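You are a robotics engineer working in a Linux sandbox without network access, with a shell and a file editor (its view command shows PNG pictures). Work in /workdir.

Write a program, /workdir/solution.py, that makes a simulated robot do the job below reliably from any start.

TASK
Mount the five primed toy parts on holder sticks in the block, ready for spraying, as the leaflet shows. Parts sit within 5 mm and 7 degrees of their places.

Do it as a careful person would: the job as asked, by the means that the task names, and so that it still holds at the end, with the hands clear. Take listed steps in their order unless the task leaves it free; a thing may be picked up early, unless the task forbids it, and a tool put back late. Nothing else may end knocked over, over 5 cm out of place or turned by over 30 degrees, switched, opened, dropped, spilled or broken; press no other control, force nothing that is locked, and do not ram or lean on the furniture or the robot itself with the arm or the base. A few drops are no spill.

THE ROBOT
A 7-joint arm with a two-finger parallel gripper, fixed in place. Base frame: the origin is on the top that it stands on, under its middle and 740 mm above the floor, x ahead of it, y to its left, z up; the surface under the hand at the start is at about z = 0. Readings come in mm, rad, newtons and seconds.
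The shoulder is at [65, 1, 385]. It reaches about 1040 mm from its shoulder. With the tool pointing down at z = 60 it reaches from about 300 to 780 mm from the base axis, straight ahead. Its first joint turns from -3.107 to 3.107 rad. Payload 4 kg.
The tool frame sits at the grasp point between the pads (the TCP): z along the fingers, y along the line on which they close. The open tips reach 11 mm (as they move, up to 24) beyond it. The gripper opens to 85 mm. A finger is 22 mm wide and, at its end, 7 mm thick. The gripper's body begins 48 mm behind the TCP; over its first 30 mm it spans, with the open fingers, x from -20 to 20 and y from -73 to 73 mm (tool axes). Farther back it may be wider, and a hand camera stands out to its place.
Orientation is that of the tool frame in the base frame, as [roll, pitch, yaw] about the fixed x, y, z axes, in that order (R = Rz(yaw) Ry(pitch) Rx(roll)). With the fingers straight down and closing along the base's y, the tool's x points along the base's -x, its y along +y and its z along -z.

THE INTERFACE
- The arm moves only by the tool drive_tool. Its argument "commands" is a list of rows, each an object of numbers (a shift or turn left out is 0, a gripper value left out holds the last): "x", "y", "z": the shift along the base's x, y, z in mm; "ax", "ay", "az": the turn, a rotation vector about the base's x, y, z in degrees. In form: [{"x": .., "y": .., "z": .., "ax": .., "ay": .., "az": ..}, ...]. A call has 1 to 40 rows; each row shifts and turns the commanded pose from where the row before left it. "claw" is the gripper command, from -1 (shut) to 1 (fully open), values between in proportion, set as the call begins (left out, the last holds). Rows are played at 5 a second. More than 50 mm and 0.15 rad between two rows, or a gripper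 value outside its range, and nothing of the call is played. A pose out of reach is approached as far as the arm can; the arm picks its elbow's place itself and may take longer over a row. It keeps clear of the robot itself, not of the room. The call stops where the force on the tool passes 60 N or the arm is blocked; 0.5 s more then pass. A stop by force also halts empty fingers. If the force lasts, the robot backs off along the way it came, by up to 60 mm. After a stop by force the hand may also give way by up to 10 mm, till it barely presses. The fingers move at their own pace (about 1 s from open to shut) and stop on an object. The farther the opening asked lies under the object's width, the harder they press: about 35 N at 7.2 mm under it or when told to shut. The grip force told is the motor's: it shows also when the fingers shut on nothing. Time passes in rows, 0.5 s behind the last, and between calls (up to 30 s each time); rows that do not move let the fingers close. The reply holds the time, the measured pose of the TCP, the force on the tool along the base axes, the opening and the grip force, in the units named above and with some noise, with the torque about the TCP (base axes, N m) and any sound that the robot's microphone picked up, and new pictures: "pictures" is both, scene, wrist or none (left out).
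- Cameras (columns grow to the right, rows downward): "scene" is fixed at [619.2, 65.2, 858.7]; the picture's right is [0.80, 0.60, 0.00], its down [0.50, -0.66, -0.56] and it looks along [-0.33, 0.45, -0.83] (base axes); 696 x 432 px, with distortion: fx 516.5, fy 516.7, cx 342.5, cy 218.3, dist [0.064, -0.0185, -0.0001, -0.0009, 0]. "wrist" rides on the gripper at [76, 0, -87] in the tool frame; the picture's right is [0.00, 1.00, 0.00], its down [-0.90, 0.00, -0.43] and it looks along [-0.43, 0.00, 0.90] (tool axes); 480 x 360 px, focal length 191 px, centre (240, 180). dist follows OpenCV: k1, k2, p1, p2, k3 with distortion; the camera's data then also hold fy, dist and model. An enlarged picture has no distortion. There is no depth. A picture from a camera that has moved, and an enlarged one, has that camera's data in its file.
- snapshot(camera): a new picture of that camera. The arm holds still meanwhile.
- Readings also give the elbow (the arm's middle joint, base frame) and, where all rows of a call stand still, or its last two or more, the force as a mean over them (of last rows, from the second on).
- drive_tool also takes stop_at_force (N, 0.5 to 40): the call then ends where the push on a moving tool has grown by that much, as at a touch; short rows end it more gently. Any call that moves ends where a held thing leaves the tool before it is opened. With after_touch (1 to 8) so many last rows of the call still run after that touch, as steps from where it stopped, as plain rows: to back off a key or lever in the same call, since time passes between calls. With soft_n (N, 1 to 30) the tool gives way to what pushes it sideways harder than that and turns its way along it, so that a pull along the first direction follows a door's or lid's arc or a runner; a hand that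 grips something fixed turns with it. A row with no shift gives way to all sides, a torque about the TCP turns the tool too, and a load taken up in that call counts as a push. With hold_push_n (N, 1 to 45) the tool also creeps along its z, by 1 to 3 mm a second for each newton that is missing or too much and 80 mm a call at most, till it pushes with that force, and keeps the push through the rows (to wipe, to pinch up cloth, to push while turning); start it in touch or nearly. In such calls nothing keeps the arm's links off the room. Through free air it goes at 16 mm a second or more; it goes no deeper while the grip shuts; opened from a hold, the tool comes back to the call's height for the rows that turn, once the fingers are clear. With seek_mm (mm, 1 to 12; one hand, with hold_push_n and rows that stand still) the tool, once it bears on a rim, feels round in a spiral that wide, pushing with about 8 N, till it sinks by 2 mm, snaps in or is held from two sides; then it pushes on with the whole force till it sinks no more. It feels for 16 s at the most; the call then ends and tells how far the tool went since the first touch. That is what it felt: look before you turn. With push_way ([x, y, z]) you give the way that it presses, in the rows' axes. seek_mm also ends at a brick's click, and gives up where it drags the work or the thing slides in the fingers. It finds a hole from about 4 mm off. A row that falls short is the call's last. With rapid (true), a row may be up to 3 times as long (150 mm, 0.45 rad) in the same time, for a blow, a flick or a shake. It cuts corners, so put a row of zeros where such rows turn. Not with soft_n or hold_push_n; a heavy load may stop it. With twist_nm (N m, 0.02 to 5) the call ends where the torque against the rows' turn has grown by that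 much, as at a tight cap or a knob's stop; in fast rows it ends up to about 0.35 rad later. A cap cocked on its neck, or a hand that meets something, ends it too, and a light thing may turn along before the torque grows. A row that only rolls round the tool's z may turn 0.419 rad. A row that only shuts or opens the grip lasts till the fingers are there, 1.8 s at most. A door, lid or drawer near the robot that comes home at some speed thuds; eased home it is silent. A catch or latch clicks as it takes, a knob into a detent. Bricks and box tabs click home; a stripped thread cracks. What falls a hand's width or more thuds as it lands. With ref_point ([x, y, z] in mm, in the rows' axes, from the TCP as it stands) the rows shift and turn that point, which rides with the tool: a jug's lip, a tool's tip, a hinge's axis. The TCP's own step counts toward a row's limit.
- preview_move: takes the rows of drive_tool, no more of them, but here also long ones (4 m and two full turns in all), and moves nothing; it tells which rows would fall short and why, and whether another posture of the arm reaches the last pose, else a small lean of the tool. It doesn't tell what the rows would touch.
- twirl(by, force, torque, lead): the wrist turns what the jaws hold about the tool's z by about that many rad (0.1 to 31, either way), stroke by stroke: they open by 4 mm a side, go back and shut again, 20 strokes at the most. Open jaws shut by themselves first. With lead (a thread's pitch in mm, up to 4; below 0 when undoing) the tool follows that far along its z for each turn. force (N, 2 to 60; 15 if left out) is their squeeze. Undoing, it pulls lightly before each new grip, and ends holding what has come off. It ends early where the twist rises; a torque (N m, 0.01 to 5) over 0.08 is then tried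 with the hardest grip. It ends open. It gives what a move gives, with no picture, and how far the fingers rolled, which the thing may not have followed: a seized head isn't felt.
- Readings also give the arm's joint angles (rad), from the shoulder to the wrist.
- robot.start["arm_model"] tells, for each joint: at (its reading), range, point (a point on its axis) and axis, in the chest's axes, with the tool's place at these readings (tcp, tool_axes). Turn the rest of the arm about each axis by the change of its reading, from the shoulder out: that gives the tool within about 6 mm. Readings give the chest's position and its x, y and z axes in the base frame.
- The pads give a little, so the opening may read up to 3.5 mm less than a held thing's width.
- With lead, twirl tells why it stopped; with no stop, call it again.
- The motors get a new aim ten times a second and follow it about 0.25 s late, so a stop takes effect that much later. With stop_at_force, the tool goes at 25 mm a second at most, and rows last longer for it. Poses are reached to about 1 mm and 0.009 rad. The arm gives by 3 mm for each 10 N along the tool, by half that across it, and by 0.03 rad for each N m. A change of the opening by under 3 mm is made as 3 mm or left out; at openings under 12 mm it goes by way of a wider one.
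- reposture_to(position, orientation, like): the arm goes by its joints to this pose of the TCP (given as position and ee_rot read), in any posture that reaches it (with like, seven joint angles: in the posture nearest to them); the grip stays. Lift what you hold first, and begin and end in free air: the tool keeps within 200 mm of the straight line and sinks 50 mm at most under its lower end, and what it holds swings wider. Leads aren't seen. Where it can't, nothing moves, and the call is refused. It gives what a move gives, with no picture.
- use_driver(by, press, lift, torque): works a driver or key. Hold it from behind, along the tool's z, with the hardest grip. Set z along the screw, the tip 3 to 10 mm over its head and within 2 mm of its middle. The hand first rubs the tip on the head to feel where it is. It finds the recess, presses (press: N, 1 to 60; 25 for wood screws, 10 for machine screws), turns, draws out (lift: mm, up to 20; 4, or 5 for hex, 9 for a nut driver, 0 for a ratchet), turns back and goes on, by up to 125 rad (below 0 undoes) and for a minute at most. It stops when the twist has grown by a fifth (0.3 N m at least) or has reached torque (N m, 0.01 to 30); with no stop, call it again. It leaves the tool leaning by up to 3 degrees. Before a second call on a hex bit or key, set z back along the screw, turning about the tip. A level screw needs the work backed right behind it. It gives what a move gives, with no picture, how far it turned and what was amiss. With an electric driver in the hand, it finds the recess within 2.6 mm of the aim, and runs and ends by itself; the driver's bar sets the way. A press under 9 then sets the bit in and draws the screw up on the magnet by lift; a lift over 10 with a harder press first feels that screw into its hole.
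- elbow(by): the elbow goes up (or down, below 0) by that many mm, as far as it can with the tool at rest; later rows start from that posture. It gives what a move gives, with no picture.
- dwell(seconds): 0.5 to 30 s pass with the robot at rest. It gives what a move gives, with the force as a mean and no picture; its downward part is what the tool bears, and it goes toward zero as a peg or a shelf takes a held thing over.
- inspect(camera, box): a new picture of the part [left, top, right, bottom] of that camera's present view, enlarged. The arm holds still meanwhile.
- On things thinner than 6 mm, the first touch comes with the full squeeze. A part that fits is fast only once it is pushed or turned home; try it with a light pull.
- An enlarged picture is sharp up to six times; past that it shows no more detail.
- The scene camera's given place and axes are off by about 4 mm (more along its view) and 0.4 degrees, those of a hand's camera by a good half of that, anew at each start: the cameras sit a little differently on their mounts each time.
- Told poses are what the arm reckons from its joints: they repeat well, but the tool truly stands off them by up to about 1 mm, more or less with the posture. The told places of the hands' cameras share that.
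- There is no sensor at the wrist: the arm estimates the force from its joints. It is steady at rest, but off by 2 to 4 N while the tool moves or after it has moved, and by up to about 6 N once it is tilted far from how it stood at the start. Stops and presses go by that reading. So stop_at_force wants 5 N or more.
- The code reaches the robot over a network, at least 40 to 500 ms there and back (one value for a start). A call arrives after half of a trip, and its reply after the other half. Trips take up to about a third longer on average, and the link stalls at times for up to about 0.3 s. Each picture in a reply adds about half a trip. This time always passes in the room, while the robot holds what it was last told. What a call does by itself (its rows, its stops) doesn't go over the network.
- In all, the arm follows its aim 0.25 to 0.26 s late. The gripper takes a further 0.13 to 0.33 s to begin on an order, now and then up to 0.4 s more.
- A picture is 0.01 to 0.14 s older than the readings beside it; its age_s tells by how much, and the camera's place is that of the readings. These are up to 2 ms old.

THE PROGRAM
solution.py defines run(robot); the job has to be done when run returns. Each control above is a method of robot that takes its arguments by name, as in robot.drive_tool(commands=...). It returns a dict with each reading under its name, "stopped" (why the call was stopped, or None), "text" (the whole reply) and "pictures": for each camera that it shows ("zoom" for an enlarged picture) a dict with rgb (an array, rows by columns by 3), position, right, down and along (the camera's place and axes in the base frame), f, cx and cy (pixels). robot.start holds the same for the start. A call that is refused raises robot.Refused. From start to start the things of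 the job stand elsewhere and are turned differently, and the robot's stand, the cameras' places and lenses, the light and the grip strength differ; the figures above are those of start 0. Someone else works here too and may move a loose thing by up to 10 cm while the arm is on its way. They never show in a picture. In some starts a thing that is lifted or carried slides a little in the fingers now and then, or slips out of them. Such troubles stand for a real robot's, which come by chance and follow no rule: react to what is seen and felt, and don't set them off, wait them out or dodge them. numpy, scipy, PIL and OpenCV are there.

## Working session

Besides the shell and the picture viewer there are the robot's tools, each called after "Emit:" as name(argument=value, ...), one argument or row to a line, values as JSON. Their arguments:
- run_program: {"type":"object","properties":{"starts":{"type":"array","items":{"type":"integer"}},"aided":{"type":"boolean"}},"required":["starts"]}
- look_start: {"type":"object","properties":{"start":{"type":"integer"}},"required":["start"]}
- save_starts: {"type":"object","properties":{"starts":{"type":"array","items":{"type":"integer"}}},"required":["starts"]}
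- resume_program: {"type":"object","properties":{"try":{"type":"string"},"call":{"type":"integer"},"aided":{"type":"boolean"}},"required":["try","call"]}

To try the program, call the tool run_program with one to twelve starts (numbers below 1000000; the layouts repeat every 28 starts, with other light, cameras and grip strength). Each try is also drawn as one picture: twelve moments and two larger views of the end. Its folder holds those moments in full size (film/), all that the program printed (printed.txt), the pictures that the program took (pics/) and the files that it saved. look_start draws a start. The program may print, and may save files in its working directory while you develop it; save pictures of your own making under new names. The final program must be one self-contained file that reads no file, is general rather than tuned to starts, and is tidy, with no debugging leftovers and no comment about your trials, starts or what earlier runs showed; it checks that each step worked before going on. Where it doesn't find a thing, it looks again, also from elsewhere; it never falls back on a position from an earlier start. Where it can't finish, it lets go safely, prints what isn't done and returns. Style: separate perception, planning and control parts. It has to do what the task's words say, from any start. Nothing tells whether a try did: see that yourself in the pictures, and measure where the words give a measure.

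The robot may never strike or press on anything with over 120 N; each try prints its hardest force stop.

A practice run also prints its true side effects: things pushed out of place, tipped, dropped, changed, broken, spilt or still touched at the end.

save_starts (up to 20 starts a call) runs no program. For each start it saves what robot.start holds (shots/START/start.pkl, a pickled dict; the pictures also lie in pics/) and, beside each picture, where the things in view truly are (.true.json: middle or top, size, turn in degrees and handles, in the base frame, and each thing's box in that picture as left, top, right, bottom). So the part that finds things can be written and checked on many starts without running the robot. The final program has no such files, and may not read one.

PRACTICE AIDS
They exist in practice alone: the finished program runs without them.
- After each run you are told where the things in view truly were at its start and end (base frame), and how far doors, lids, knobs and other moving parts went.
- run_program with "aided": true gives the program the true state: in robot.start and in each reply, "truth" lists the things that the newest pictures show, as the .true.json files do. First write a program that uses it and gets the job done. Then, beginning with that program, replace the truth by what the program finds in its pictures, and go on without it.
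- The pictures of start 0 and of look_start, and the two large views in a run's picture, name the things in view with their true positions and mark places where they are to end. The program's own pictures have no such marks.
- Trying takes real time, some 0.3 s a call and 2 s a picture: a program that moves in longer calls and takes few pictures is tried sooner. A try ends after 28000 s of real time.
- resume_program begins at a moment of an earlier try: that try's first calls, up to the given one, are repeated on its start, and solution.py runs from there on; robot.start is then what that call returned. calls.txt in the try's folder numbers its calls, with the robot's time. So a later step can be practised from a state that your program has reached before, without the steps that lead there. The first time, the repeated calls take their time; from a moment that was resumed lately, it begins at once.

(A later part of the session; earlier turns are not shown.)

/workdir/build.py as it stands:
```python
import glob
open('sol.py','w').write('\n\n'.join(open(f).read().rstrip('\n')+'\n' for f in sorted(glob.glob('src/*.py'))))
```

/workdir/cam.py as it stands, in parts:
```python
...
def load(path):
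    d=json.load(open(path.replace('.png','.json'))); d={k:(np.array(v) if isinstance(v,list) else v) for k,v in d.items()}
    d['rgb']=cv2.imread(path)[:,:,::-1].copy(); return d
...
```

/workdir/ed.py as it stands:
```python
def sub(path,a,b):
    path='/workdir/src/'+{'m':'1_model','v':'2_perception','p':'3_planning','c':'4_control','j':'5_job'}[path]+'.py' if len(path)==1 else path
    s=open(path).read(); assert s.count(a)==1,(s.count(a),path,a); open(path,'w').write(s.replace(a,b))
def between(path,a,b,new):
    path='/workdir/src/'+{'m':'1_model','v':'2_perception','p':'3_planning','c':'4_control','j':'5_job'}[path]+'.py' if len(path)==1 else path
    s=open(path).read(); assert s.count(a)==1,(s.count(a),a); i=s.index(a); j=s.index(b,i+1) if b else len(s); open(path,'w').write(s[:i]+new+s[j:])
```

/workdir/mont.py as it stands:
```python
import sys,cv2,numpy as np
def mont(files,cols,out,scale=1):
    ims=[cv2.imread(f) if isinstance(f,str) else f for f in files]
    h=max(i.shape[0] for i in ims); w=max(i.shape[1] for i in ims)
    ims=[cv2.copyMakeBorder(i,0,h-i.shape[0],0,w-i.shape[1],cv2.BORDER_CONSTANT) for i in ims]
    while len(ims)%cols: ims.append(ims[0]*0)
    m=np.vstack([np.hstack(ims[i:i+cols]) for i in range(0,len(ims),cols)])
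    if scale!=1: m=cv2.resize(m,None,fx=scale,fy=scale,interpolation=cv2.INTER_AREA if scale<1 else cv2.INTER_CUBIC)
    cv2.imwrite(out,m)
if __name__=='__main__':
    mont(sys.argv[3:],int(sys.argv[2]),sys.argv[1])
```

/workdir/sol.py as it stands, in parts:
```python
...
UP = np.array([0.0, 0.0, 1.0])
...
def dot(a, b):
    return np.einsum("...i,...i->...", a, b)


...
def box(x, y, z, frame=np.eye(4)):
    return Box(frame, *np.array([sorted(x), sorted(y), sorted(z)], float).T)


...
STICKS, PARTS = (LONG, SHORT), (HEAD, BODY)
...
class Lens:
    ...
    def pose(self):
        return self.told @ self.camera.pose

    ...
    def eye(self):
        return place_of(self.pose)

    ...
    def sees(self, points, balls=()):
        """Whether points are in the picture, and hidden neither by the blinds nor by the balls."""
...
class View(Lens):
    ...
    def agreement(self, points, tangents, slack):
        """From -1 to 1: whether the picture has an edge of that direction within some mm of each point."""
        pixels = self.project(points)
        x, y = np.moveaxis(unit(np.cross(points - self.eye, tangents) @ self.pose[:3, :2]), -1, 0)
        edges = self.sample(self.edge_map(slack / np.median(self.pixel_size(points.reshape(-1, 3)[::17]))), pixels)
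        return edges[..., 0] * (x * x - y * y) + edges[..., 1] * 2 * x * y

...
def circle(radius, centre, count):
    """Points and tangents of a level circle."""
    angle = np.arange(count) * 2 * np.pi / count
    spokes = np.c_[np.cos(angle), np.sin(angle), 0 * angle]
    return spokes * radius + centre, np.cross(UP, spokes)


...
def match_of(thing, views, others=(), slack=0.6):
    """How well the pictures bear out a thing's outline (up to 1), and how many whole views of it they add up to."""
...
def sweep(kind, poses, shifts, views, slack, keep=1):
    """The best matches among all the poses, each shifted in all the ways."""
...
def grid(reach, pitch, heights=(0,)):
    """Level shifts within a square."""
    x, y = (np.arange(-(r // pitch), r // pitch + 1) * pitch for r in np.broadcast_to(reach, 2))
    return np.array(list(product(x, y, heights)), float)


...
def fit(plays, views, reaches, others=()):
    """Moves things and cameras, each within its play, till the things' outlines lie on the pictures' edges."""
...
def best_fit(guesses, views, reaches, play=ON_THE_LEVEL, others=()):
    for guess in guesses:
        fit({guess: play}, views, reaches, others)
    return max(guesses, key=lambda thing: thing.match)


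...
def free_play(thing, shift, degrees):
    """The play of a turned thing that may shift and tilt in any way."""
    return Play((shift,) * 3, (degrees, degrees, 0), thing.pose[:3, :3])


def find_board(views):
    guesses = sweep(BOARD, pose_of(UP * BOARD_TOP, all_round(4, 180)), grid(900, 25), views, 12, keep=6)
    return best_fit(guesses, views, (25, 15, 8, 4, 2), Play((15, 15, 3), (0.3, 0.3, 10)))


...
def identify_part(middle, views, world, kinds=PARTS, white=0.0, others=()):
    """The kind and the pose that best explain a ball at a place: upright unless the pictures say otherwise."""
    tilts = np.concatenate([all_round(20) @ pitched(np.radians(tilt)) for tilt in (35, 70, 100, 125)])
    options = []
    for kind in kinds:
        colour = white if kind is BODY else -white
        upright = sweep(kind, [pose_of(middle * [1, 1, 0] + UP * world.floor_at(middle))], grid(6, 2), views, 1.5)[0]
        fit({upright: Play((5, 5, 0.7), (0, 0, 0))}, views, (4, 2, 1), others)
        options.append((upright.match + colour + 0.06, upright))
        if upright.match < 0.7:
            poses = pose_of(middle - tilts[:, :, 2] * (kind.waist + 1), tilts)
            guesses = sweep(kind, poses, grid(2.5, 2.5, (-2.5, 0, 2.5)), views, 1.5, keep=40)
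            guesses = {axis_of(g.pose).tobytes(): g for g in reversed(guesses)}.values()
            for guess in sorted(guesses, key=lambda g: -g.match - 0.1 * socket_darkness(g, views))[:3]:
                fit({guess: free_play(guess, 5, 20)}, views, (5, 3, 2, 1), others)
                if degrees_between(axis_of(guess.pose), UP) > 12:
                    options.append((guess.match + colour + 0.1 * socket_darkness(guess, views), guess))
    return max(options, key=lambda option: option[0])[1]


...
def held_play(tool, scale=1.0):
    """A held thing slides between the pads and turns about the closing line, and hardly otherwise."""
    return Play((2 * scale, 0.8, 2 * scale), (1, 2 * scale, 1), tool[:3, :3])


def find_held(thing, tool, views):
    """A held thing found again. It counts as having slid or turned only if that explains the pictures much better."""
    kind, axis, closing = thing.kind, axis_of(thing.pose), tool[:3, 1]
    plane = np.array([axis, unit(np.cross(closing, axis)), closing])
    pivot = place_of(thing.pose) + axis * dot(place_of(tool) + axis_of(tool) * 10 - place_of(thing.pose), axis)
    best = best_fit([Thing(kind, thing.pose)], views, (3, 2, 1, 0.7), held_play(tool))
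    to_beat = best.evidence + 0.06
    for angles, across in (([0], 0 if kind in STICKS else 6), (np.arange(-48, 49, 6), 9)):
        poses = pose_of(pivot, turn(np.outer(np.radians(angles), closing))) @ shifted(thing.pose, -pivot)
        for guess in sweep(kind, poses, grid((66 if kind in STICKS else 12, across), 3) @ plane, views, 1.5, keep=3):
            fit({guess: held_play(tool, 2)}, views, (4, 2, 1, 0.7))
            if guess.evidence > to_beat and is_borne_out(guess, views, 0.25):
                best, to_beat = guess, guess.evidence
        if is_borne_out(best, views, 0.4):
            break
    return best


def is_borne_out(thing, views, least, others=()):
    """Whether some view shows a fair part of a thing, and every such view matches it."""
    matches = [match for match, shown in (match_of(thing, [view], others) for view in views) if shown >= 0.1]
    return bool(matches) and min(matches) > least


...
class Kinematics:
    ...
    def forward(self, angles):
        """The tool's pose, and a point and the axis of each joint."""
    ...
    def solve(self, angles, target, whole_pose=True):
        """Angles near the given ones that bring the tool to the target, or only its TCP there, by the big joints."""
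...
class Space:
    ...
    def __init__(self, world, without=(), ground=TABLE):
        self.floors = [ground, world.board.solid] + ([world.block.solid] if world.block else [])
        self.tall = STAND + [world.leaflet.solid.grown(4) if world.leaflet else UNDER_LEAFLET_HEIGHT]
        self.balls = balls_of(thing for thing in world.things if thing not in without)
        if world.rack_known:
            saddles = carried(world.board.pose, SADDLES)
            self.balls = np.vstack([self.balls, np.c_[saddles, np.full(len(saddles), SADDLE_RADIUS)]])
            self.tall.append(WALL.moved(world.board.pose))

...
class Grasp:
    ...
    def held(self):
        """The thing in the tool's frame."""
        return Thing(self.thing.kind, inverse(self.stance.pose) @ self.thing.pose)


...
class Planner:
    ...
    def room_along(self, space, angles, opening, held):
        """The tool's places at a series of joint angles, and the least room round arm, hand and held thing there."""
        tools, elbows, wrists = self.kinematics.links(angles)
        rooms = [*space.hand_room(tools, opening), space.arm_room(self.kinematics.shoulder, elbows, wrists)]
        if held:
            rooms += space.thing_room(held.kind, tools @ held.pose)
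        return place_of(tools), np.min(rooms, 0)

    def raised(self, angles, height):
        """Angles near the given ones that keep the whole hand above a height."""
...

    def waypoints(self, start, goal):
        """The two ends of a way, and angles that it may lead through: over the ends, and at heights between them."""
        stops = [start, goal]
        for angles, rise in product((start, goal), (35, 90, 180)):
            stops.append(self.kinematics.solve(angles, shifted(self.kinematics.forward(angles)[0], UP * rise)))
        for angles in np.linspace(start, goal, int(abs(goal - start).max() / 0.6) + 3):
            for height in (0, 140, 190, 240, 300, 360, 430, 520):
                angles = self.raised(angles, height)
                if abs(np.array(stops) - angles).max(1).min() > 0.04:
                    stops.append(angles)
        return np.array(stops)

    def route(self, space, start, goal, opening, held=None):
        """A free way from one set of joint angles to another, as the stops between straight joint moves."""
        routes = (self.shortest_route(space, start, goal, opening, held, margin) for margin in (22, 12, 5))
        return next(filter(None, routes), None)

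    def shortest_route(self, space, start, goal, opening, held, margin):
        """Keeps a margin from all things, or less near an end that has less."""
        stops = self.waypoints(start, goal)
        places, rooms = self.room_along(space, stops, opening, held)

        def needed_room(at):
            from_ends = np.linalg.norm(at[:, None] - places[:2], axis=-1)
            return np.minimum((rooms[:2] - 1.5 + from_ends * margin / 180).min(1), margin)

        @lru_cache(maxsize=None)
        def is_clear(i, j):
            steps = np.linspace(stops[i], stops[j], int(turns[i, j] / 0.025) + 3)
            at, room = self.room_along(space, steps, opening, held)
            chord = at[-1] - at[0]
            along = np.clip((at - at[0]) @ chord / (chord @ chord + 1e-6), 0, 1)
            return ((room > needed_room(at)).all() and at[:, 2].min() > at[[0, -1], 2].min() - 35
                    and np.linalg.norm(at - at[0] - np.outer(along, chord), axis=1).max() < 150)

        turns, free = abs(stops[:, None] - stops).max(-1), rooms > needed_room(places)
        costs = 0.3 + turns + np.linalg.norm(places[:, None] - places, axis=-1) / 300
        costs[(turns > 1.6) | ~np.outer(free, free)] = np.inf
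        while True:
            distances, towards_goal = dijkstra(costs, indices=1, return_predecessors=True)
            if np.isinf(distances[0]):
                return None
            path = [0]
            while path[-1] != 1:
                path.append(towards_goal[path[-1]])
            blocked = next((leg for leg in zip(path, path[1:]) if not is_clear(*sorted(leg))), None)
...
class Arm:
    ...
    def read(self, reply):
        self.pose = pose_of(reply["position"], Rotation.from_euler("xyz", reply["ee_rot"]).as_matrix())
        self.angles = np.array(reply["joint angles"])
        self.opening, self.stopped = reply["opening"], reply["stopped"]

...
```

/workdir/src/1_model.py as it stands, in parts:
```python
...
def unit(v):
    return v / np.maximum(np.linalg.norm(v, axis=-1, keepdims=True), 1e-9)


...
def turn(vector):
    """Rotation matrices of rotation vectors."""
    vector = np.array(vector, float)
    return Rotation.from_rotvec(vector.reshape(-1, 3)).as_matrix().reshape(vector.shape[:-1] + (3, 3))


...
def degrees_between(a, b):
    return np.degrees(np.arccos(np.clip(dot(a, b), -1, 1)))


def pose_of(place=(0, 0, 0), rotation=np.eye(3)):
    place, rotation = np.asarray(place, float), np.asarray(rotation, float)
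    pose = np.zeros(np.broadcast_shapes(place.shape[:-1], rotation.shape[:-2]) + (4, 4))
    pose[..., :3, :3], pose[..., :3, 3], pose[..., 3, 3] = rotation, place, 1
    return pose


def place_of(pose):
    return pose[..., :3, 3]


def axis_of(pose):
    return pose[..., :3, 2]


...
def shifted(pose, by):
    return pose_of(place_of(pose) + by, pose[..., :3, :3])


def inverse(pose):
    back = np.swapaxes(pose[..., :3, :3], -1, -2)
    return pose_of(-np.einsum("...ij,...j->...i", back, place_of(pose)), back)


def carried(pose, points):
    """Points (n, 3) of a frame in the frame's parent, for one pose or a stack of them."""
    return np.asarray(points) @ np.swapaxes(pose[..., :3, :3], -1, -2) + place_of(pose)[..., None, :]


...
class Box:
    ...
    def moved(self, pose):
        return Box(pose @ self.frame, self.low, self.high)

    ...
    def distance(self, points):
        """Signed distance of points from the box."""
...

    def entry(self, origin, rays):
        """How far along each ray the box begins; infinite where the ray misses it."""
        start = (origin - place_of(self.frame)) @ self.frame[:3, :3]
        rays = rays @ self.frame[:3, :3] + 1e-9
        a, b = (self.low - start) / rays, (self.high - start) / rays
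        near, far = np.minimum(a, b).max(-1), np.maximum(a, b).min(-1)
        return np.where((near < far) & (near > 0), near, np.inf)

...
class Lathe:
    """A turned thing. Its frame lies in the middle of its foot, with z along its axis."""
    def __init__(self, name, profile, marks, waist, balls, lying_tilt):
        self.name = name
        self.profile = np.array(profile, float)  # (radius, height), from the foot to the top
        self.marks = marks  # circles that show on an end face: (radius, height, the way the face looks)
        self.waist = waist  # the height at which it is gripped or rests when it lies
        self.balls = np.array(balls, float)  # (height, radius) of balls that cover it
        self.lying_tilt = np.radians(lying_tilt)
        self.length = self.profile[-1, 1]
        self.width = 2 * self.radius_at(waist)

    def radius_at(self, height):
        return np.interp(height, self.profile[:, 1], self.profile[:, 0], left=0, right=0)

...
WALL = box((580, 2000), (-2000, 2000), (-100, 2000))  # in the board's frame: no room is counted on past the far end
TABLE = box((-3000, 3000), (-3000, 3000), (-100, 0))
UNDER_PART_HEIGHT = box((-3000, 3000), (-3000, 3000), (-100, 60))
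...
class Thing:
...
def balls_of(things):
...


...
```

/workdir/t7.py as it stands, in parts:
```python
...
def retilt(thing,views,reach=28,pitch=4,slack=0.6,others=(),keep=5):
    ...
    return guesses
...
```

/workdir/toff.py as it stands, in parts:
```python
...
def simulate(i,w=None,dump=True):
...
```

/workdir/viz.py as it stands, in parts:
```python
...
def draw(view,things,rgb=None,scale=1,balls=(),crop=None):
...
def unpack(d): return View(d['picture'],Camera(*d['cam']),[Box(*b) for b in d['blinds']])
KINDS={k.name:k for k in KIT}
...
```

```bash
cd /workdir; cat > t8.py <<'EOF'
from viz import *
import sys
exec(open('t7.py').read().split('out=[]')[0])
ims=[]
for p in sys.argv[1:]:
    f=pickle.load(open(f'runs/{p}_find_held.pkl','rb')); k=KINDS[f['kind']]
    views=[unpack(v) for v in f['views']]
    t=best_fit([Thing(k,f['pose'])],views,(3,2,1,.7),held_play(f['tool']))
    b=max(retilt(t,views),key=lambda x:x.evidence)
    ims+=[cv2.resize(draw(v,[x],crop=20,scale=2),(380,380)) for x in (t,b) for v in views]
mont(ims,4,'my/a.png')
EOF
python3 t8.py 022_start34/o103 021_start27/o159 022_start40/o083
```

```text
(no output)
```

View /workdir/my/a.png

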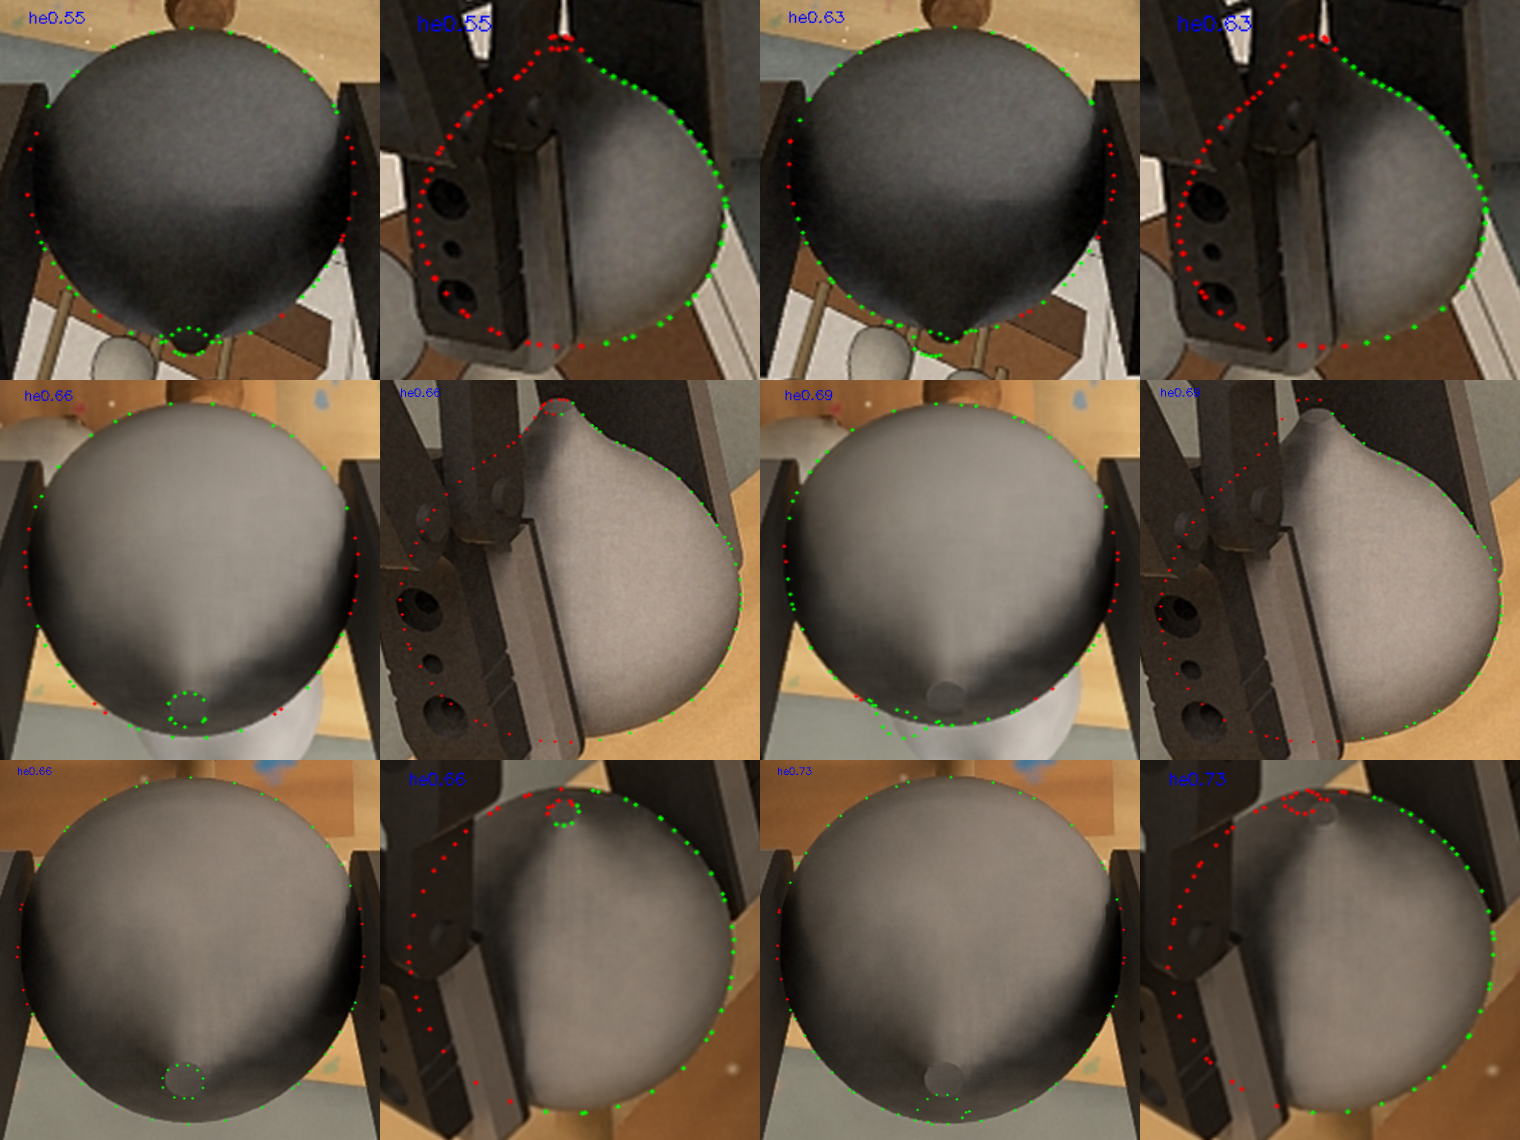

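```bash
cd /workdir; cat > t7.py <<'EOF'
from viz import *
import glob,sys,time,copy
PLAIN={}
for k in PARTS: PLAIN[k]=copy.copy(k); PLAIN[k].marks=[]
def mark_match(kind,poses,views,slack=0.5):
    total=np.zeros(len(poses))
    for view,(r,h,way) in product(views,kind.marks):
        p,t=circle(r,h*UP,16); p=carried(poses,p); t=t@np.swapaxes(poses[:,:3,:3],1,2)
        facing=way*dot(unit(view.eye-p.mean(1)),axis_of(poses))>0.25
        total+=facing*(view.agreement(p,t,slack)*view.sees(p)).mean(1)
    return total
def parts_of(t,views):
    m,s=match_of(Thing(PLAIN[t.kind],t.pose),views); return m,s,mark_match(t.kind,t.pose[None],views)[0]
def merit(t,views):
    m,s,k=parts_of(t,views); return s*(m-.2)+0.4*k
def tilted(thing,reach,pitch):
    pivot=thing.middle+axis_of(thing.pose)
    return pose_of(pivot,turn(np.radians(grid(reach,pitch))@thing.pose[:3,:3].T))@shifted(thing.pose,-pivot)
def retilt(thing,views,others=()):
    k=thing.kind
    guesses=sweep(PLAIN[k],tilted(thing,30,5),np.vstack([np.zeros(3),np.eye(3),-np.eye(3)]),views,0.8,keep=60)
    guesses=list({axis_of(g.pose).tobytes():g for g in reversed(guesses)}.values()); guesses.sort(key=lambda g:-g.match)
    guesses=[Thing(k,g.pose) for g in guesses[:3]]
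    poses=tilted(thing,30,1)
    for v in views: guesses.append(Thing(k,poses[mark_match(k,poses,[v]).argmax()]))
    for g in guesses: fit({g:free_play(g,2,5)},views,(2,1.5,1,0.7),others)
    return guesses
out=[]
for p in sorted(glob.glob('runs/02[0-2]*/*_find_held.pkl'))[int(sys.argv[1])::2]:
    f=pickle.load(open(p,'rb')); k=KINDS[f['kind']]
    if k in STICKS: continue
    views=[unpack(v) for v in f['views']]
    t=best_fit([Thing(k,f['pose'])],views,(3,2,1,.7),held_play(f['tool'])); t0=time.time()
    g=retilt(t,views); b=max(g,key=lambda x:merit(x,views))
    print(p[5:-14],k.name,f'{degrees_between(axis_of(f["pose"]),-axis_of(f["tool"])):.0f} m{t.match:.2f} s{t.shown:.1f} alt {b.match:.2f} gain {merit(b,views)-merit(t,views):.2f} ang {degrees_between(axis_of(t.pose),axis_of(b.pose)):.1f} {time.time()-t0:.1f}s',np.array(parts_of(t,views)),np.array(parts_of(b,views)),flush=True)
EOF
export OMP_NUM_THREADS=1; python3 t7.py 0 > my/r0.txt & python3 t7.py 1 > my/r1.txt; wait; sort my/r0.txt my/r1.txt | wc -l; sort my/r0.txt my/r1.txt | awk '$11>3 || $9>0.08'
```

```text
138
021_start27/o126 head 10 m0.60 s1.5 alt 0.56 gain -0.16 ang 7.8 1.0s [0.67 1.44 0.4 ] [0.66 1.32 0.17]
021_start27/o127 head 10 m0.64 s1.2 alt 0.56 gain -0.19 ang 10.0 1.0s [0.69 1.2  0.37] [ 0.67  1.17 -0.01]
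021_start27/o130 head 10 m0.72 s1.2 alt 0.57 gain -0.26 ang 9.9 1.0s [0.8  1.17 0.4 ] [ 0.73  1.14 -0.01]
021_start27/o138 head 10 m0.72 s1.3 alt 0.75 gain -0.08 ang 7.4 1.0s [0.77 1.32 0.32] [0.82 1.26 0.05]
021_start27/o163 head 7 m0.68 s1.2 alt 0.68 gain -0.05 ang 9.7 1.0s [0.74 1.19 0.02] [ 0.71  1.23 -0.06]
021_start3/o080 head 10 m0.64 s1.0 alt 0.65 gain -0.06 ang 9.9 1.0s [0.76 0.96 0.23] [0.7  1.   0.18]
021_start3/o081 head 10 m0.61 s1.2 alt 0.57 gain -0.09 ang 16.7 0.9s [0.67 1.22 0.31] [0.61 1.32 0.17]
022_start34/o103 head 0 m0.55 s1.2 alt 0.63 gain 0.03 ang 7.4 1.0s [0.63 1.16 0.14] [0.66 1.22 0.05]
022_start34/o120 head 67 m0.48 s1.5 alt 0.55 gain 0.25 ang 7.8 1.0s [0.52 1.48 0.32] [0.62 1.4  0.67]
022_start34/o121 head 66 m0.50 s1.5 alt 0.74 gain 0.60 ang 7.0 1.0s [ 0.57  1.49 -0.14] [0.76 1.49 0.67]
022_start34/o123 head 72 m0.61 s1.5 alt 0.77 gain 0.42 ang 6.8 1.0s [0.68 1.5  0.09] [0.79 1.46 0.75]
022_start34/o125 head 73 m0.65 s1.5 alt 0.79 gain 0.41 ang 5.8 1.0s [0.7  1.5  0.04] [0.8  1.47 0.71]
022_start34/o127 head 75 m0.42 s1.5 alt 0.74 gain 0.69 ang 12.2 1.0s [0.46 1.48 0.28] [0.77 1.53 0.8 ]
022_start34/o129 head 81 m0.42 s1.6 alt 0.72 gain 0.61 ang 15.8 1.1s [0.44 1.54 0.33] [0.72 1.6  0.69]
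022_start34/o131 head 83 m0.39 s1.6 alt 0.70 gain 0.46 ang 15.2 1.1s [0.43 1.52 0.34] [0.72 1.58 0.34]
022_start34/o133 head 93 m0.41 s1.5 alt 0.67 gain 0.48 ang 17.2 1.1s [ 0.45  1.52 -0.04] [0.67 1.55 0.3 ]
022_start34/o135 head 95 m0.44 s1.5 alt 0.68 gain 0.48 ang 17.6 1.1s [0.46 1.52 0.07] [0.7  1.54 0.33]
022_start34/o137 head 96 m0.46 s1.6 alt 0.67 gain 0.33 ang 17.8 1.1s [0.48 1.55 0.31] [0.68 1.56 0.34]
022_start34/o139 head 96 m0.46 s1.5 alt 0.61 gain 0.38 ang 10.5 1.1s [0.47 1.51 0.33] [0.64 1.5  0.69]
022_start34/o141 head 96 m0.48 s1.5 alt 0.62 gain 0.29 ang 9.6 1.1s [0.52 1.51 0.4 ] [0.63 1.53 0.68]
022_start36/o078 head 10 m0.58 s1.1 alt 0.52 gain -0.07 ang 11.6 1.0s [0.64 1.12 0.26] [ 0.66  1.15 -0.01]
022_start36/o081 head 9 m0.58 s1.2 alt 0.47 gain -0.13 ang 27.9 1.0s [0.63 1.15 0.28] [0.48 1.24 0.32]
022_start36/o125 head 64 m0.42 s0.8 alt 0.58 gain 0.21 ang 6.2 1.0s [ 0.56  0.75 -0.02] [0.58 0.67 0.55]
022_start36/o127 head 64 m0.63 s0.9 alt 0.76 gain 0.20 ang 6.2 0.9s [ 0.8   0.85 -0.05] [0.78 0.78 0.61]
022_start40/o079 head 10 m0.66 s1.4 alt 0.54 gain -0.14 ang 8.3 1.0s [0.75 1.32 0.4 ] [0.73 1.28 0.19]
022_start40/o083 head 10 m0.66 s1.4 alt 0.59 gain -0.09 ang 14.6 1.0s [0.74 1.3  0.39] [0.65 1.38 0.38]
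022_start43/o078 head 10 m0.71 s1.2 alt 0.63 gain -0.14 ang 7.4 1.0s [0.81 1.2  0.23] [0.75 1.12 0.16]
022_start43/o079 head 9 m0.61 s1.2 alt 0.61 gain -0.04 ang 15.4 1.0s [0.66 1.2  0.35] [0.63 1.18 0.34]
022_start43/o081 head 9 m0.61 s1.2 alt 0.51 gain -0.19 ang 26.8 1.0s [0.67 1.22 0.32] [0.51 1.19 0.37]
```

View /workdir/runs/024_start40/film.png

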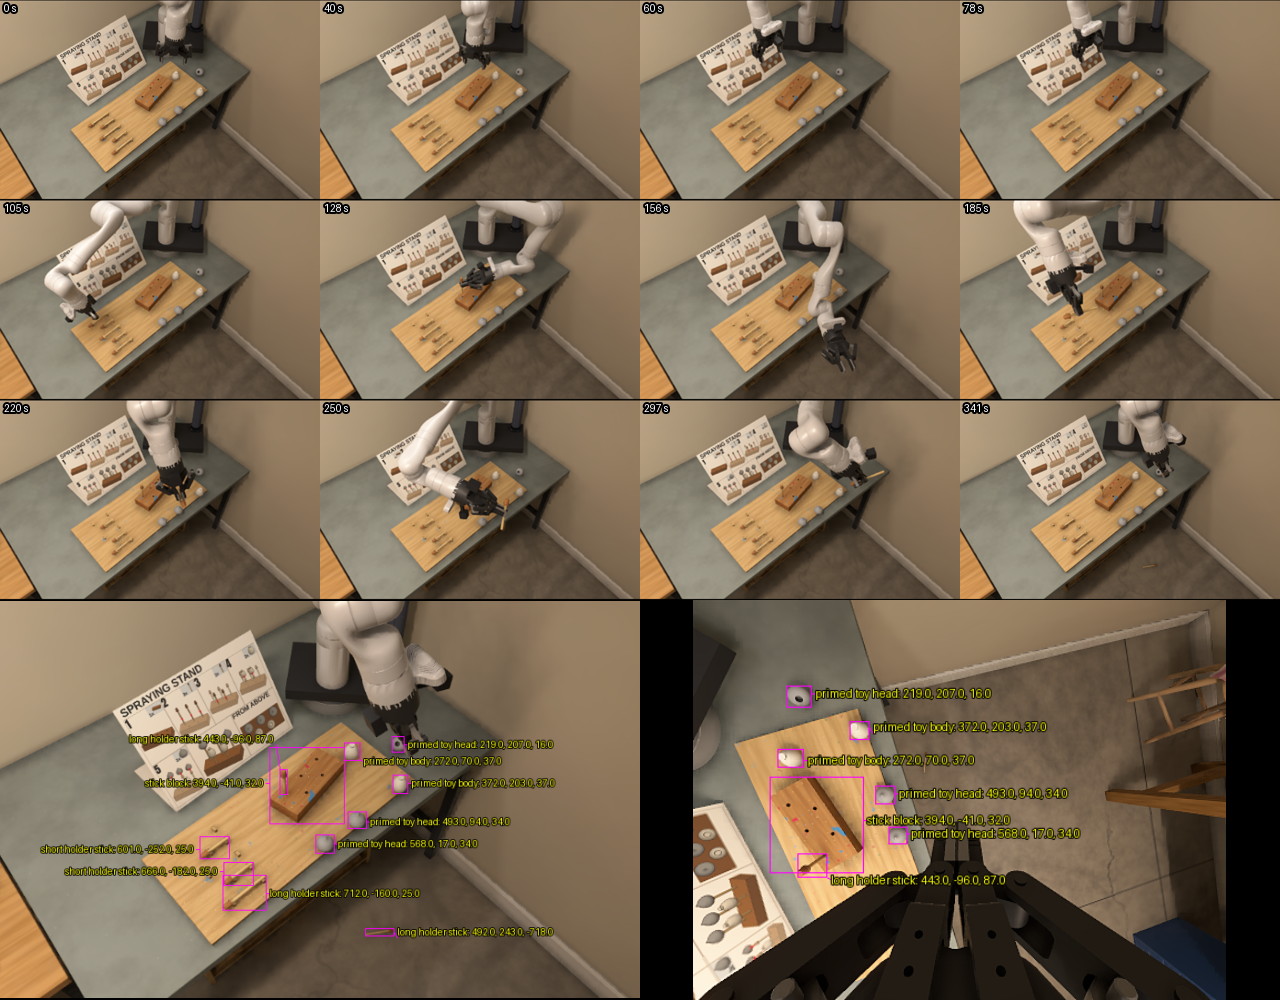

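```bash
cd /workdir; python3 - <<'EOF'
import re,glob,numpy as np
for p in sorted(glob.glob('runs/02[0-2]*/log.txt')):
    print(p)
    for l in open(p):
        m=re.search(r'find_held (\w+).*moved \[(.*?)\] ([\d.]+)deg.*(o\d+)',l)
        if m:
            v=np.array(m[2].split(),float)
            if np.linalg.norm(v)>2.5 or float(m[3])>2.5: print('   ',m[1],v,m[3],m[4])
EOF
```

```text
runs/020_start16/log.txt
runs/021_start15/log.txt
    short [ 7.  -8.7 20.4] 48.8 o044
runs/021_start27/log.txt
    head [-0.3 -0.7 -0.3] 2.7 o159
runs/021_start3/log.txt
runs/021_start8/log.txt
    long [-1.1  1.2 -2.7] 0.5 o021
    long [-0.3  0.3  4.4] 6.2 o034
runs/022_start34/log.txt
    long [1.7 4.9 1.1] 5.0 o050
    long [-0.1  2.8  1.4] 1.9 o058
    head [ 0.2  1.1 -0.5] 5.4 o121
    head [0.  0.1 1.5] 5.6 o127
    head [0.3 0.3 3.9] 1.7 o129
    head [0.1 0.4 0.6] 9.8 o131
runs/022_start36/log.txt
    long [ 3.1 -1.4 -2.2] 0.9 o028
runs/022_start40/log.txt
    head [-0.  -0.4 -0. ] 6.6 o083
runs/022_start43/log.txt
    long [ 1.4 -0.6  2.4] 4.7 o035
    short [ 0.1 -0.9  1.9] 3.2 o051
```

```bash
cd /workdir; cat > t9.py <<'EOF'
import toff,sys,sol
from toff import *
_r=Planner.route; ACC=[]; W={}
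_wo=toff.world_of
def wo(*a): W['w']=_wo(*a); return W['w']
toff.world_of=wo
def route(self,space,start,goal,opening,held=None):
    r=_r(self,space,start,goal,opening,held)
    if held and r:
        qs=np.vstack([np.linspace(a,b,int(abs(a-b).max()/.05)+2) for a,b in zip([start]+r,r)])
        p=(self.kinematics.forward(qs)[0]@np.r_[held.middle,1])[:,:3]
        loc=carried(inverse(W['w'].board.pose),p); side=np.sign(carried(inverse(W['w'].board.pose),[W['w'].leaflet.middle])[0,1])
        y=-side*loc[:,1]
        ACC.append((len(qs),(y>145).sum(),(y<-145).sum(),(abs(loc[:,0])>340).sum(),y.max(),p[:,2].mean(),p[:,2].max()))
    return r
Planner.route=route
for i in map(int,sys.argv[1:]):
    ACC.clear(); toff.simulate(i); a=np.array(ACC); print('   steps',a[:,0].sum(),'open side',a[:,1].sum(),'leaflet side',a[:,2].sum(),'ends',a[:,3].sum(),'ymax',a[:,4].round(),'zmax',a[:,6].round())
EOF
export OMP_NUM_THREADS=1; python3 t9.py 0 1 2 4 5 > my/r0.txt & python3 t9.py 7 9 10 11 12 > my/r1.txt; wait; cat my/r0.txt my/r1.txt
```

```text
0 36s L0:1.2+1.0(30/60) L1:2.7+0.6(60/30) L2:4.6+3.5(22/75) S0:1.8+1.4(45/45) S1:4.2+1.1(65/25) B0:0.4+0.2(0/0) B1:0.4+1.0(30/30) H0:0.4+0.5(20/20) H1:0.4+0.8(0/0) H2:0.2+0.3(10/10)
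   steps 379.0 open side 0.0 leaflet side 0.0 ends 17.0 ymax [124.  38.  63.  48.  63.  88.  84. 127.   5.   5.] zmax [229. 227. 220. 286. 212. 231. 201. 201. 368. 289.]
1 25s L0:0.9+0.8(35/55) L1:0.7+0.9(35/55) L2:0.9+0.6(45/45) S0:1.2+1.3(50/40) S1:1.2+1.3(50/40) B0:0.5+0.4(20/20) B1:0.3+0.7(20/20) H0:0.3+0.1(10/10) H1:0.4+0.4(0/0) H2:1.0+1.3(50/50)
   steps 291.0 open side 0.0 leaflet side 0.0 ends 0.0 ymax [ 38.  96. -34. -46.  48. -44.  79.  86.   3. 137.] zmax [233. 233. 242. 290. 229. 179. 229. 201. 230. 234.]
2 23s L2:1.0+0.8(35/55) L1:0.7+0.7(40/50) L0:0.9+1.2(25/65) S1:0.9+1.8(30/60) S0:1.4+1.7(35/55) B1:0.8+0.2(0/0) B0:0.8+1.2(40/40) H2:0.4+0.1(0/0) H1:0.3+0.4(0/0) H0:1.7+0.9(50/50)
   steps 430.0 open side 0.0 leaflet side 23.0 ends 19.0 ymax [ 17.  95. -46.  51.  -0. -15.  11. -59.  72. 111.] zmax [183. 187. 175. 130. 182. 231. 228. 201. 201. 229.]
4 32s L2:1.0+1.0(40/50) L1:1.0+0.8(35/55) L0:2.3+0.5(60/30) S1:2.5+0.9(65/25) S0:2.6+0.9(60/30) B1:0.4+0.4(10/10) B0:0.3+0.8(0/0) H2:0.2+0.2(10/10) H1:0.3+0.3(10/10) H0:0.5+0.4(20/20)
   steps 372.0 open side 0.0 leaflet side 0.0 ends 13.0 ymax [ 94.  77. -24.  48.  94.  48.  80.  80.  10. -21.] zmax [184. 232. 237. 128. 221. 290. 231. 201. 201. 201.]
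5 39s L2:0.9+0.9(35/55) L1:0.7+0.7(40/50) L0:2.8+0.6(65/25) S1:2.7+1.0(65/25) S0:1.2+2.9(45/45) B1:0.6+0.9(30/30) B0:1.4+1.3(50/50) H2:0.4+0.3(20/20) H1:0.5+0.9(20/20) H0:0.7+0.5(30/30)
   steps 319.0 open side 25.0 leaflet side 0.0 ends 0.0 ymax [ 95.  -1. -85. 214.  47.   4. 124.  54. 130.   1.] zmax [233. 249. 180. 220. 125. 179. 230. 228. 201. 290.]
7 34s L2:0.6+0.8(35/55) L1:0.9+0.9(35/55) L0:0.8+0.9(40/50) S1:2.1+0.9(55/35) S0:1.0+3.3(35/55) B1:0.4+0.7(0/0) B0:0.3+1.1(10/10) H2:0.2+0.1(0/0) H1:0.2+0.2(0/0) H0:0.5+0.4(20/20)
   steps 396.0 open side 0.0 leaflet side 13.0 ends 21.0 ymax [ 96. 114.  62.  -4. 133. 122. -35.  39. 110.  64.] zmax [181. 297. 295. 127. 173. 231. 230. 201. 201. 201.]
9 23s L0:1.3+1.0(30/60) L1:1.2+0.6(45/45) L2:2.9+0.5(65/25) S0:1.1+1.6(35/55) S1:2.6+1.2(65/25) B0:0.1+0.5(10/10) B1:0.4+1.0(10/10) H0:0.3+0.6(20/20) H1:0.2+0.9(0/0) H2:0.4+0.2(10/10)
   steps 350.0 open side 42.0 leaflet side 0.0 ends 0.0 ymax [216. 148. 120. 144. 193. 108.  65. 126. 113. 106.] zmax [234. 235. 226. 226. 227. 230. 164. 228. 201. 229.]
10 35s L2:0.7+1.0(40/50) L1:1.1+0.7(45/45) L0:0.9+0.8(45/45) S1:2.4+1.0(65/25) S0:1.7+2.5(50/40) B1:0.3+0.8(30/30) B0:0.8+0.6(0/0) H2:0.1+0.1(0/0) H1:0.4+0.5(20/20) H0:0.9+1.0(30/30)
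   steps 342.0 open side 0.0 leaflet side 0.0 ends 0.0 ymax [ 97.  -0. -46.  -9.  47.  85.  -6. -50. 105.  34.] zmax [234. 231. 243. 289. 128. 164. 231. 201. 228. 226.]
11 27s L2:1.0+0.9(35/55) L1:0.7+0.7(40/50) L0:1.0+0.7(45/45) S1:2.1+1.4(30/60) S0:2.3+0.9(35/55) B1:0.4+0.8(30/30) B0:0.3+1.0(30/30) H2:0.7+0.2(10/10) H1:0.4+0.8(20/20) H0:0.8+0.5(30/30)
   steps 410.0 open side 25.0 leaflet side 0.0 ends 0.0 ymax [ 22.  96. -45.  47.   6.  82. -12.   3. 208.  25.] zmax [183. 187. 186. 126. 227. 164. 229. 201. 259. 228.]
12 48s L0:1.9+1.9(15/75) L1:2.9+2.0(15/75) L2:3.9+2.3(10/80) S0:2.7+2.7(20/70) S1:2.8+3.4(15/75) B0:0.4+0.7(20/20) B1:0.5+0.9(30/30) H0:0.3+0.3(20/20) H1:0.4+1.1(20/20) H2:3.2+3.0(50/86)
   steps 487.0 open side 241.0 leaflet side 0.0 ends 15.0 ymax [289. 372. 442. 333. 409. 129. -15. 132. 249.  21.] zmax [236. 248. 211. 227. 228. 168. 164. 201. 205. 201.]
```

```bash
cd /workdir; cat > e1.py <<'EOF'
from ed import *
# geometry
sub('m','''    def entry(self, origin, rays):''','''    def nearest_point(self, point):
        return carried(self.frame, np.clip(carried(inverse(self.frame), [point]), self.low, self.high))[0]

    def entry(self, origin, rays):''')
sub('m','''        self.width = 2 * self.radius_at(waist)
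''','''        self.width = 2 * self.radius_at(waist)
        self.unmarked = Lathe(name, profile, [], waist, balls, lying_tilt) if marks else self
''')
sub('m','''TABLE = box(''','''OVER_BOARD = box((-310, 310), (-110, 110), (0, 2000))  # in the board's frame: what slips here lands on the board
TABLE = box(''')
# perception
sub('v','''def find_board(views):''','''def mark_match(kind, poses, views):
    """How clearly the circles on a turned thing's end faces show, summed over the views, for each of the poses."""
    total = np.zeros(len(poses))
    for view, (radius, height, way) in product(views, kind.marks):
        points, tangents = circle(radius, height * UP, 16)
        points, tangents = carried(poses, points), tangents @ np.swapaxes(poses[:, :3, :3], 1, 2)
        facing = way * dot(unit(view.eye - points.mean(1)), axis_of(poses)) > 0.25
        total += facing * (view.agreement(points, tangents, 0.5) * view.sees(points)).mean(1)
    return total


def evidence_for(thing, views, others=()):
    """What speaks for a turned thing's pose. Its marks are faint, so they count apart from its silhouette."""
    match, shown = match_of(Thing(thing.kind.unmarked, thing.pose), views, others)
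    return shown * (match - 0.2) + 0.4 * mark_match(thing.kind, thing.pose[None], views)[0]


def turned_about(pose, pivot, vectors):
    return pose_of(pivot, turn(vectors)) @ shifted(pose, -pivot)


def best_of_each_tilt(guesses):
    return sorted({axis_of(g.pose).tobytes(): g for g in reversed(guesses)}.values(), key=lambda g: -g.match)


def retilted(part, views, others=()):
    """A part with its tilt searched anew. It is nearly a ball, so a fit alone may come to rest at a wrong tilt."""
    kind, centre, nudges = part.kind, part.middle + axis_of(part.pose), np.vstack([np.zeros(3), np.eye(3), -np.eye(3)])
    coarse, fine = (turned_about(part.pose, centre, np.radians(grid(30, pitch)) @ part.pose[:3, :3].T) for pitch in (5, 1))
    poses = [guess.pose for guess in best_of_each_tilt(sweep(kind.unmarked, coarse, nudges, views, 0.8, keep=60))[:3]]
    poses += [fine[mark_match(kind, fine, [view]).argmax()] for view in views]
    guesses = [Thing(kind, pose) for pose in poses]
    for guess in guesses:
        fit({guess: free_play(guess, 2, 5)}, views, (2, 1.5, 1, 0.7), others)
    return max([part] + guesses, key=lambda guess: evidence_for(guess, views, others) + 0.1 * (guess is part))


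def find_board(views):''')
sub('v','''            guesses = sweep(kind, poses, grid(2.5, 2.5, (-2.5, 0, 2.5)), views, 1.5, keep=40)
            guesses = {axis_of(g.pose).tobytes(): g for g in reversed(guesses)}.values()
''','''            guesses = best_of_each_tilt(sweep(kind, poses, grid(2.5, 2.5, (-2.5, 0, 2.5)), views, 1.5, keep=40))
''')
between('v','def find_held(','def is_borne_out','''def find_held(thing, tool, views):
    """A held thing found again. It counts as having slid or turned only if that explains the pictures much better."""
    kind, axis, closing = thing.kind, axis_of(thing.pose), tool[:3, 1]
    plane = np.array([axis, unit(np.cross(closing, axis)), closing])
    pivot = place_of(thing.pose) + axis * dot(place_of(tool) + axis_of(tool) * 10 - place_of(thing.pose), axis)
    best = best_fit([Thing(kind, thing.pose)], views, (3, 2, 1, 0.7), held_play(tool))
    to_beat = evidence_for(best, views) + 0.06
    for angles, across in (([0], 0 if kind in STICKS else 6), (np.arange(-48, 49, 6), 9)):
        poses = turned_about(thing.pose, pivot, np.outer(np.radians(angles), closing))
        for guess in sweep(kind, poses, grid((66 if kind in STICKS else 12, across), 3) @ plane, views, 1.5, keep=3):
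            fit({guess: held_play(tool, 2)}, views, (4, 2, 1, 0.7))
            evidence = evidence_for(guess, views)
            if evidence > to_beat and is_borne_out(guess, views, 0.25):
                best, to_beat = guess, evidence
        if is_borne_out(best, views, 0.4):
            break
    return retilted(best, views) if kind in PARTS else best


''')
# planning
sub('p','''        self.balls = balls_of(thing for thing in world.things if thing not in without)
''','''        self.over_board = OVER_BOARD.moved(world.board.pose)
        self.balls = balls_of(thing for thing in world.things if thing not in without)
''')
between('p','    def waypoints(','    def route(','''    def waypoints(self, space, start, goal, loaded):
        """The two ends of a way, and angles that it may lead through: over the ends, and at heights between them."""
        stops, forward = [start, goal], self.kinematics.forward
        for angles, rise in product((start, goal), (35, 90, 180)):
            stops.append(self.kinematics.solve(angles, shifted(forward(angles)[0], UP * rise)))
        between = list(np.linspace(start, goal, int(abs(goal - start).max() / 0.6) + 3))
        if loaded:
            drawn_in = [pose_of(space.over_board.nearest_point(place_of(forward(angles)[0]))) for angles in between]
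            between += [self.kinematics.solve(*pair, whole_pose=False) for pair in zip(between, drawn_in)]
        for angles in between:
            for height in (0, 140, 190, 240, 300, 360, 430, 520):
                angles = self.raised(angles, height)
                if abs(np.array(stops) - angles).max(1).min() > 0.04:
                    stops.append(angles)
        return np.array(stops)

''')
sub('p','''        routes = (self.shortest_route(space, start, goal, opening, held, margin) for margin in (22, 12, 5))''','''        stops = self.waypoints(space, start, goal, bool(held))
        routes = (self.shortest_route(space, stops, opening, held, margin) for margin in (22, 12, 5))''')
sub('p','''    def shortest_route(self, space, start, goal, opening, held, margin):
        """Keeps a margin from all things, or less near an end that has less."""
        stops = self.waypoints(start, goal)
''','''    def shortest_route(self, space, stops, opening, held, margin):
        """Keeps a margin from all things, or less near an end that has less, and a load over the board if it can."""
''')
sub('p','''        costs[(turns > 1.6)''','''        if held:
            halfway = place_of(self.kinematics.forward((stops[:, None] + stops) / 2)[0])
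            astray = np.maximum(space.over_board.distance(halfway), 0)
            costs *= 1 + np.minimum(2 * astray + astray.diagonal() + astray.diagonal()[:, None], 400) / 200
        costs[(turns > 1.6)''')
EOF
python3 e1.py; python3 build.py; export OMP_NUM_THREADS=1; python3 t9.py 5 9 11 > my/r0.txt & python3 t9.py 12 0 2 > my/r1.txt; wait; cat my/r0.txt my/r1.txt
```

```text
5 42s L2:0.9+0.9(35/55) L1:0.7+0.7(40/50) L0:2.8+0.6(65/25) S1:2.7+1.0(65/25) S0:1.2+2.9(45/45) B1:0.6+0.9(30/30) B0:1.4+1.3(50/50) H2:0.4+0.3(20/20) H1:0.5+0.9(20/20) H0:0.7+0.5(30/30)
   steps 322.0 open side 0.0 leaflet side 0.0 ends 0.0 ymax [ 95.  -1. -85. 127.  47.   4. 124.  54. 130.   1.] zmax [233. 249. 180. 219. 125. 179. 230. 228. 201. 290.]
9 21s L0:1.3+1.0(30/60) L1:1.2+0.6(45/45) L2:2.9+0.5(65/25) S0:1.1+1.6(35/55) S1:2.6+1.2(65/25) B0:0.1+0.5(10/10) B1:0.4+1.0(10/10) H0:0.3+0.6(20/20) H1:0.2+0.9(0/0) H2:0.4+0.2(10/10)
   steps 357.0 open side 0.0 leaflet side 0.0 ends 0.0 ymax [137. 123. 120. 139. 137. 108.  65. 126. 113. 106.] zmax [187. 187. 226. 226. 229. 230. 164. 227. 201. 229.]
11 23s L2:1.0+0.9(35/55) L1:0.7+0.7(40/50) L0:1.0+0.7(45/45) S1:2.1+1.4(30/60) S0:2.3+0.9(35/55) B1:0.4+0.8(30/30) B0:0.3+1.0(30/30) H2:0.7+0.2(10/10) H1:0.4+0.8(20/20) H0:0.8+0.5(30/30)
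   steps 412.0 open side 0.0 leaflet side 0.0 ends 0.0 ymax [ 22.  96. -45.  47.   6.  82. -12.   3. 128.  25.] zmax [183. 187. 186. 126. 227. 164. 229. 201. 258. 228.]
12 49s L0:1.9+1.9(15/75) L1:2.9+2.0(15/75) L2:3.9+2.3(10/80) S0:2.7+2.7(20/70) S1:2.8+3.4(15/75) B0:0.4+0.7(20/20) B1:0.5+0.9(30/30) H0:0.3+0.3(20/20) H1:0.4+1.1(20/20) H2:3.2+3.0(50/86)
   steps 510.0 open side 3.0 leaflet side 0.0 ends 6.0 ymax [147. 121. 120. 130. 140. 129. -15. 132. 131.  21.] zmax [236. 260. 211. 228. 228. 168. 164. 201. 205. 201.]
0 30s L0:1.2+1.0(30/60) L1:2.7+0.6(60/30) L2:4.6+3.5(22/75) S0:1.8+1.4(45/45) S1:4.2+1.1(65/25) B0:0.4+0.2(0/0) B1:0.4+1.0(30/30) H0:0.4+0.5(20/20) H1:0.4+0.8(0/0) H2:0.2+0.3(10/10)
   steps 379.0 open side 0.0 leaflet side 0.0 ends 0.0 ymax [124.  38.  56.  48.  63.  88.  84. 127.   5.   5.] zmax [229. 227. 211. 286. 212. 231. 201. 201. 368. 289.]
2 18s L2:1.0+0.8(35/55) L1:0.7+0.7(40/50) L0:0.9+1.2(25/65) S1:0.9+1.8(30/60) S0:1.4+1.7(35/55) B1:0.8+0.2(0/0) B0:0.8+1.2(40/40) H2:0.4+0.1(0/0) H1:0.3+0.4(0/0) H0:1.7+0.9(50/50)
   steps 432.0 open side 0.0 leaflet side 0.0 ends 0.0 ymax [ 17.  95. -34.  51.  -0. -15.  11. -59.  72. 111.] zmax [183. 187. 178. 130. 182. 231. 228. 201. 201. 229.]
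```

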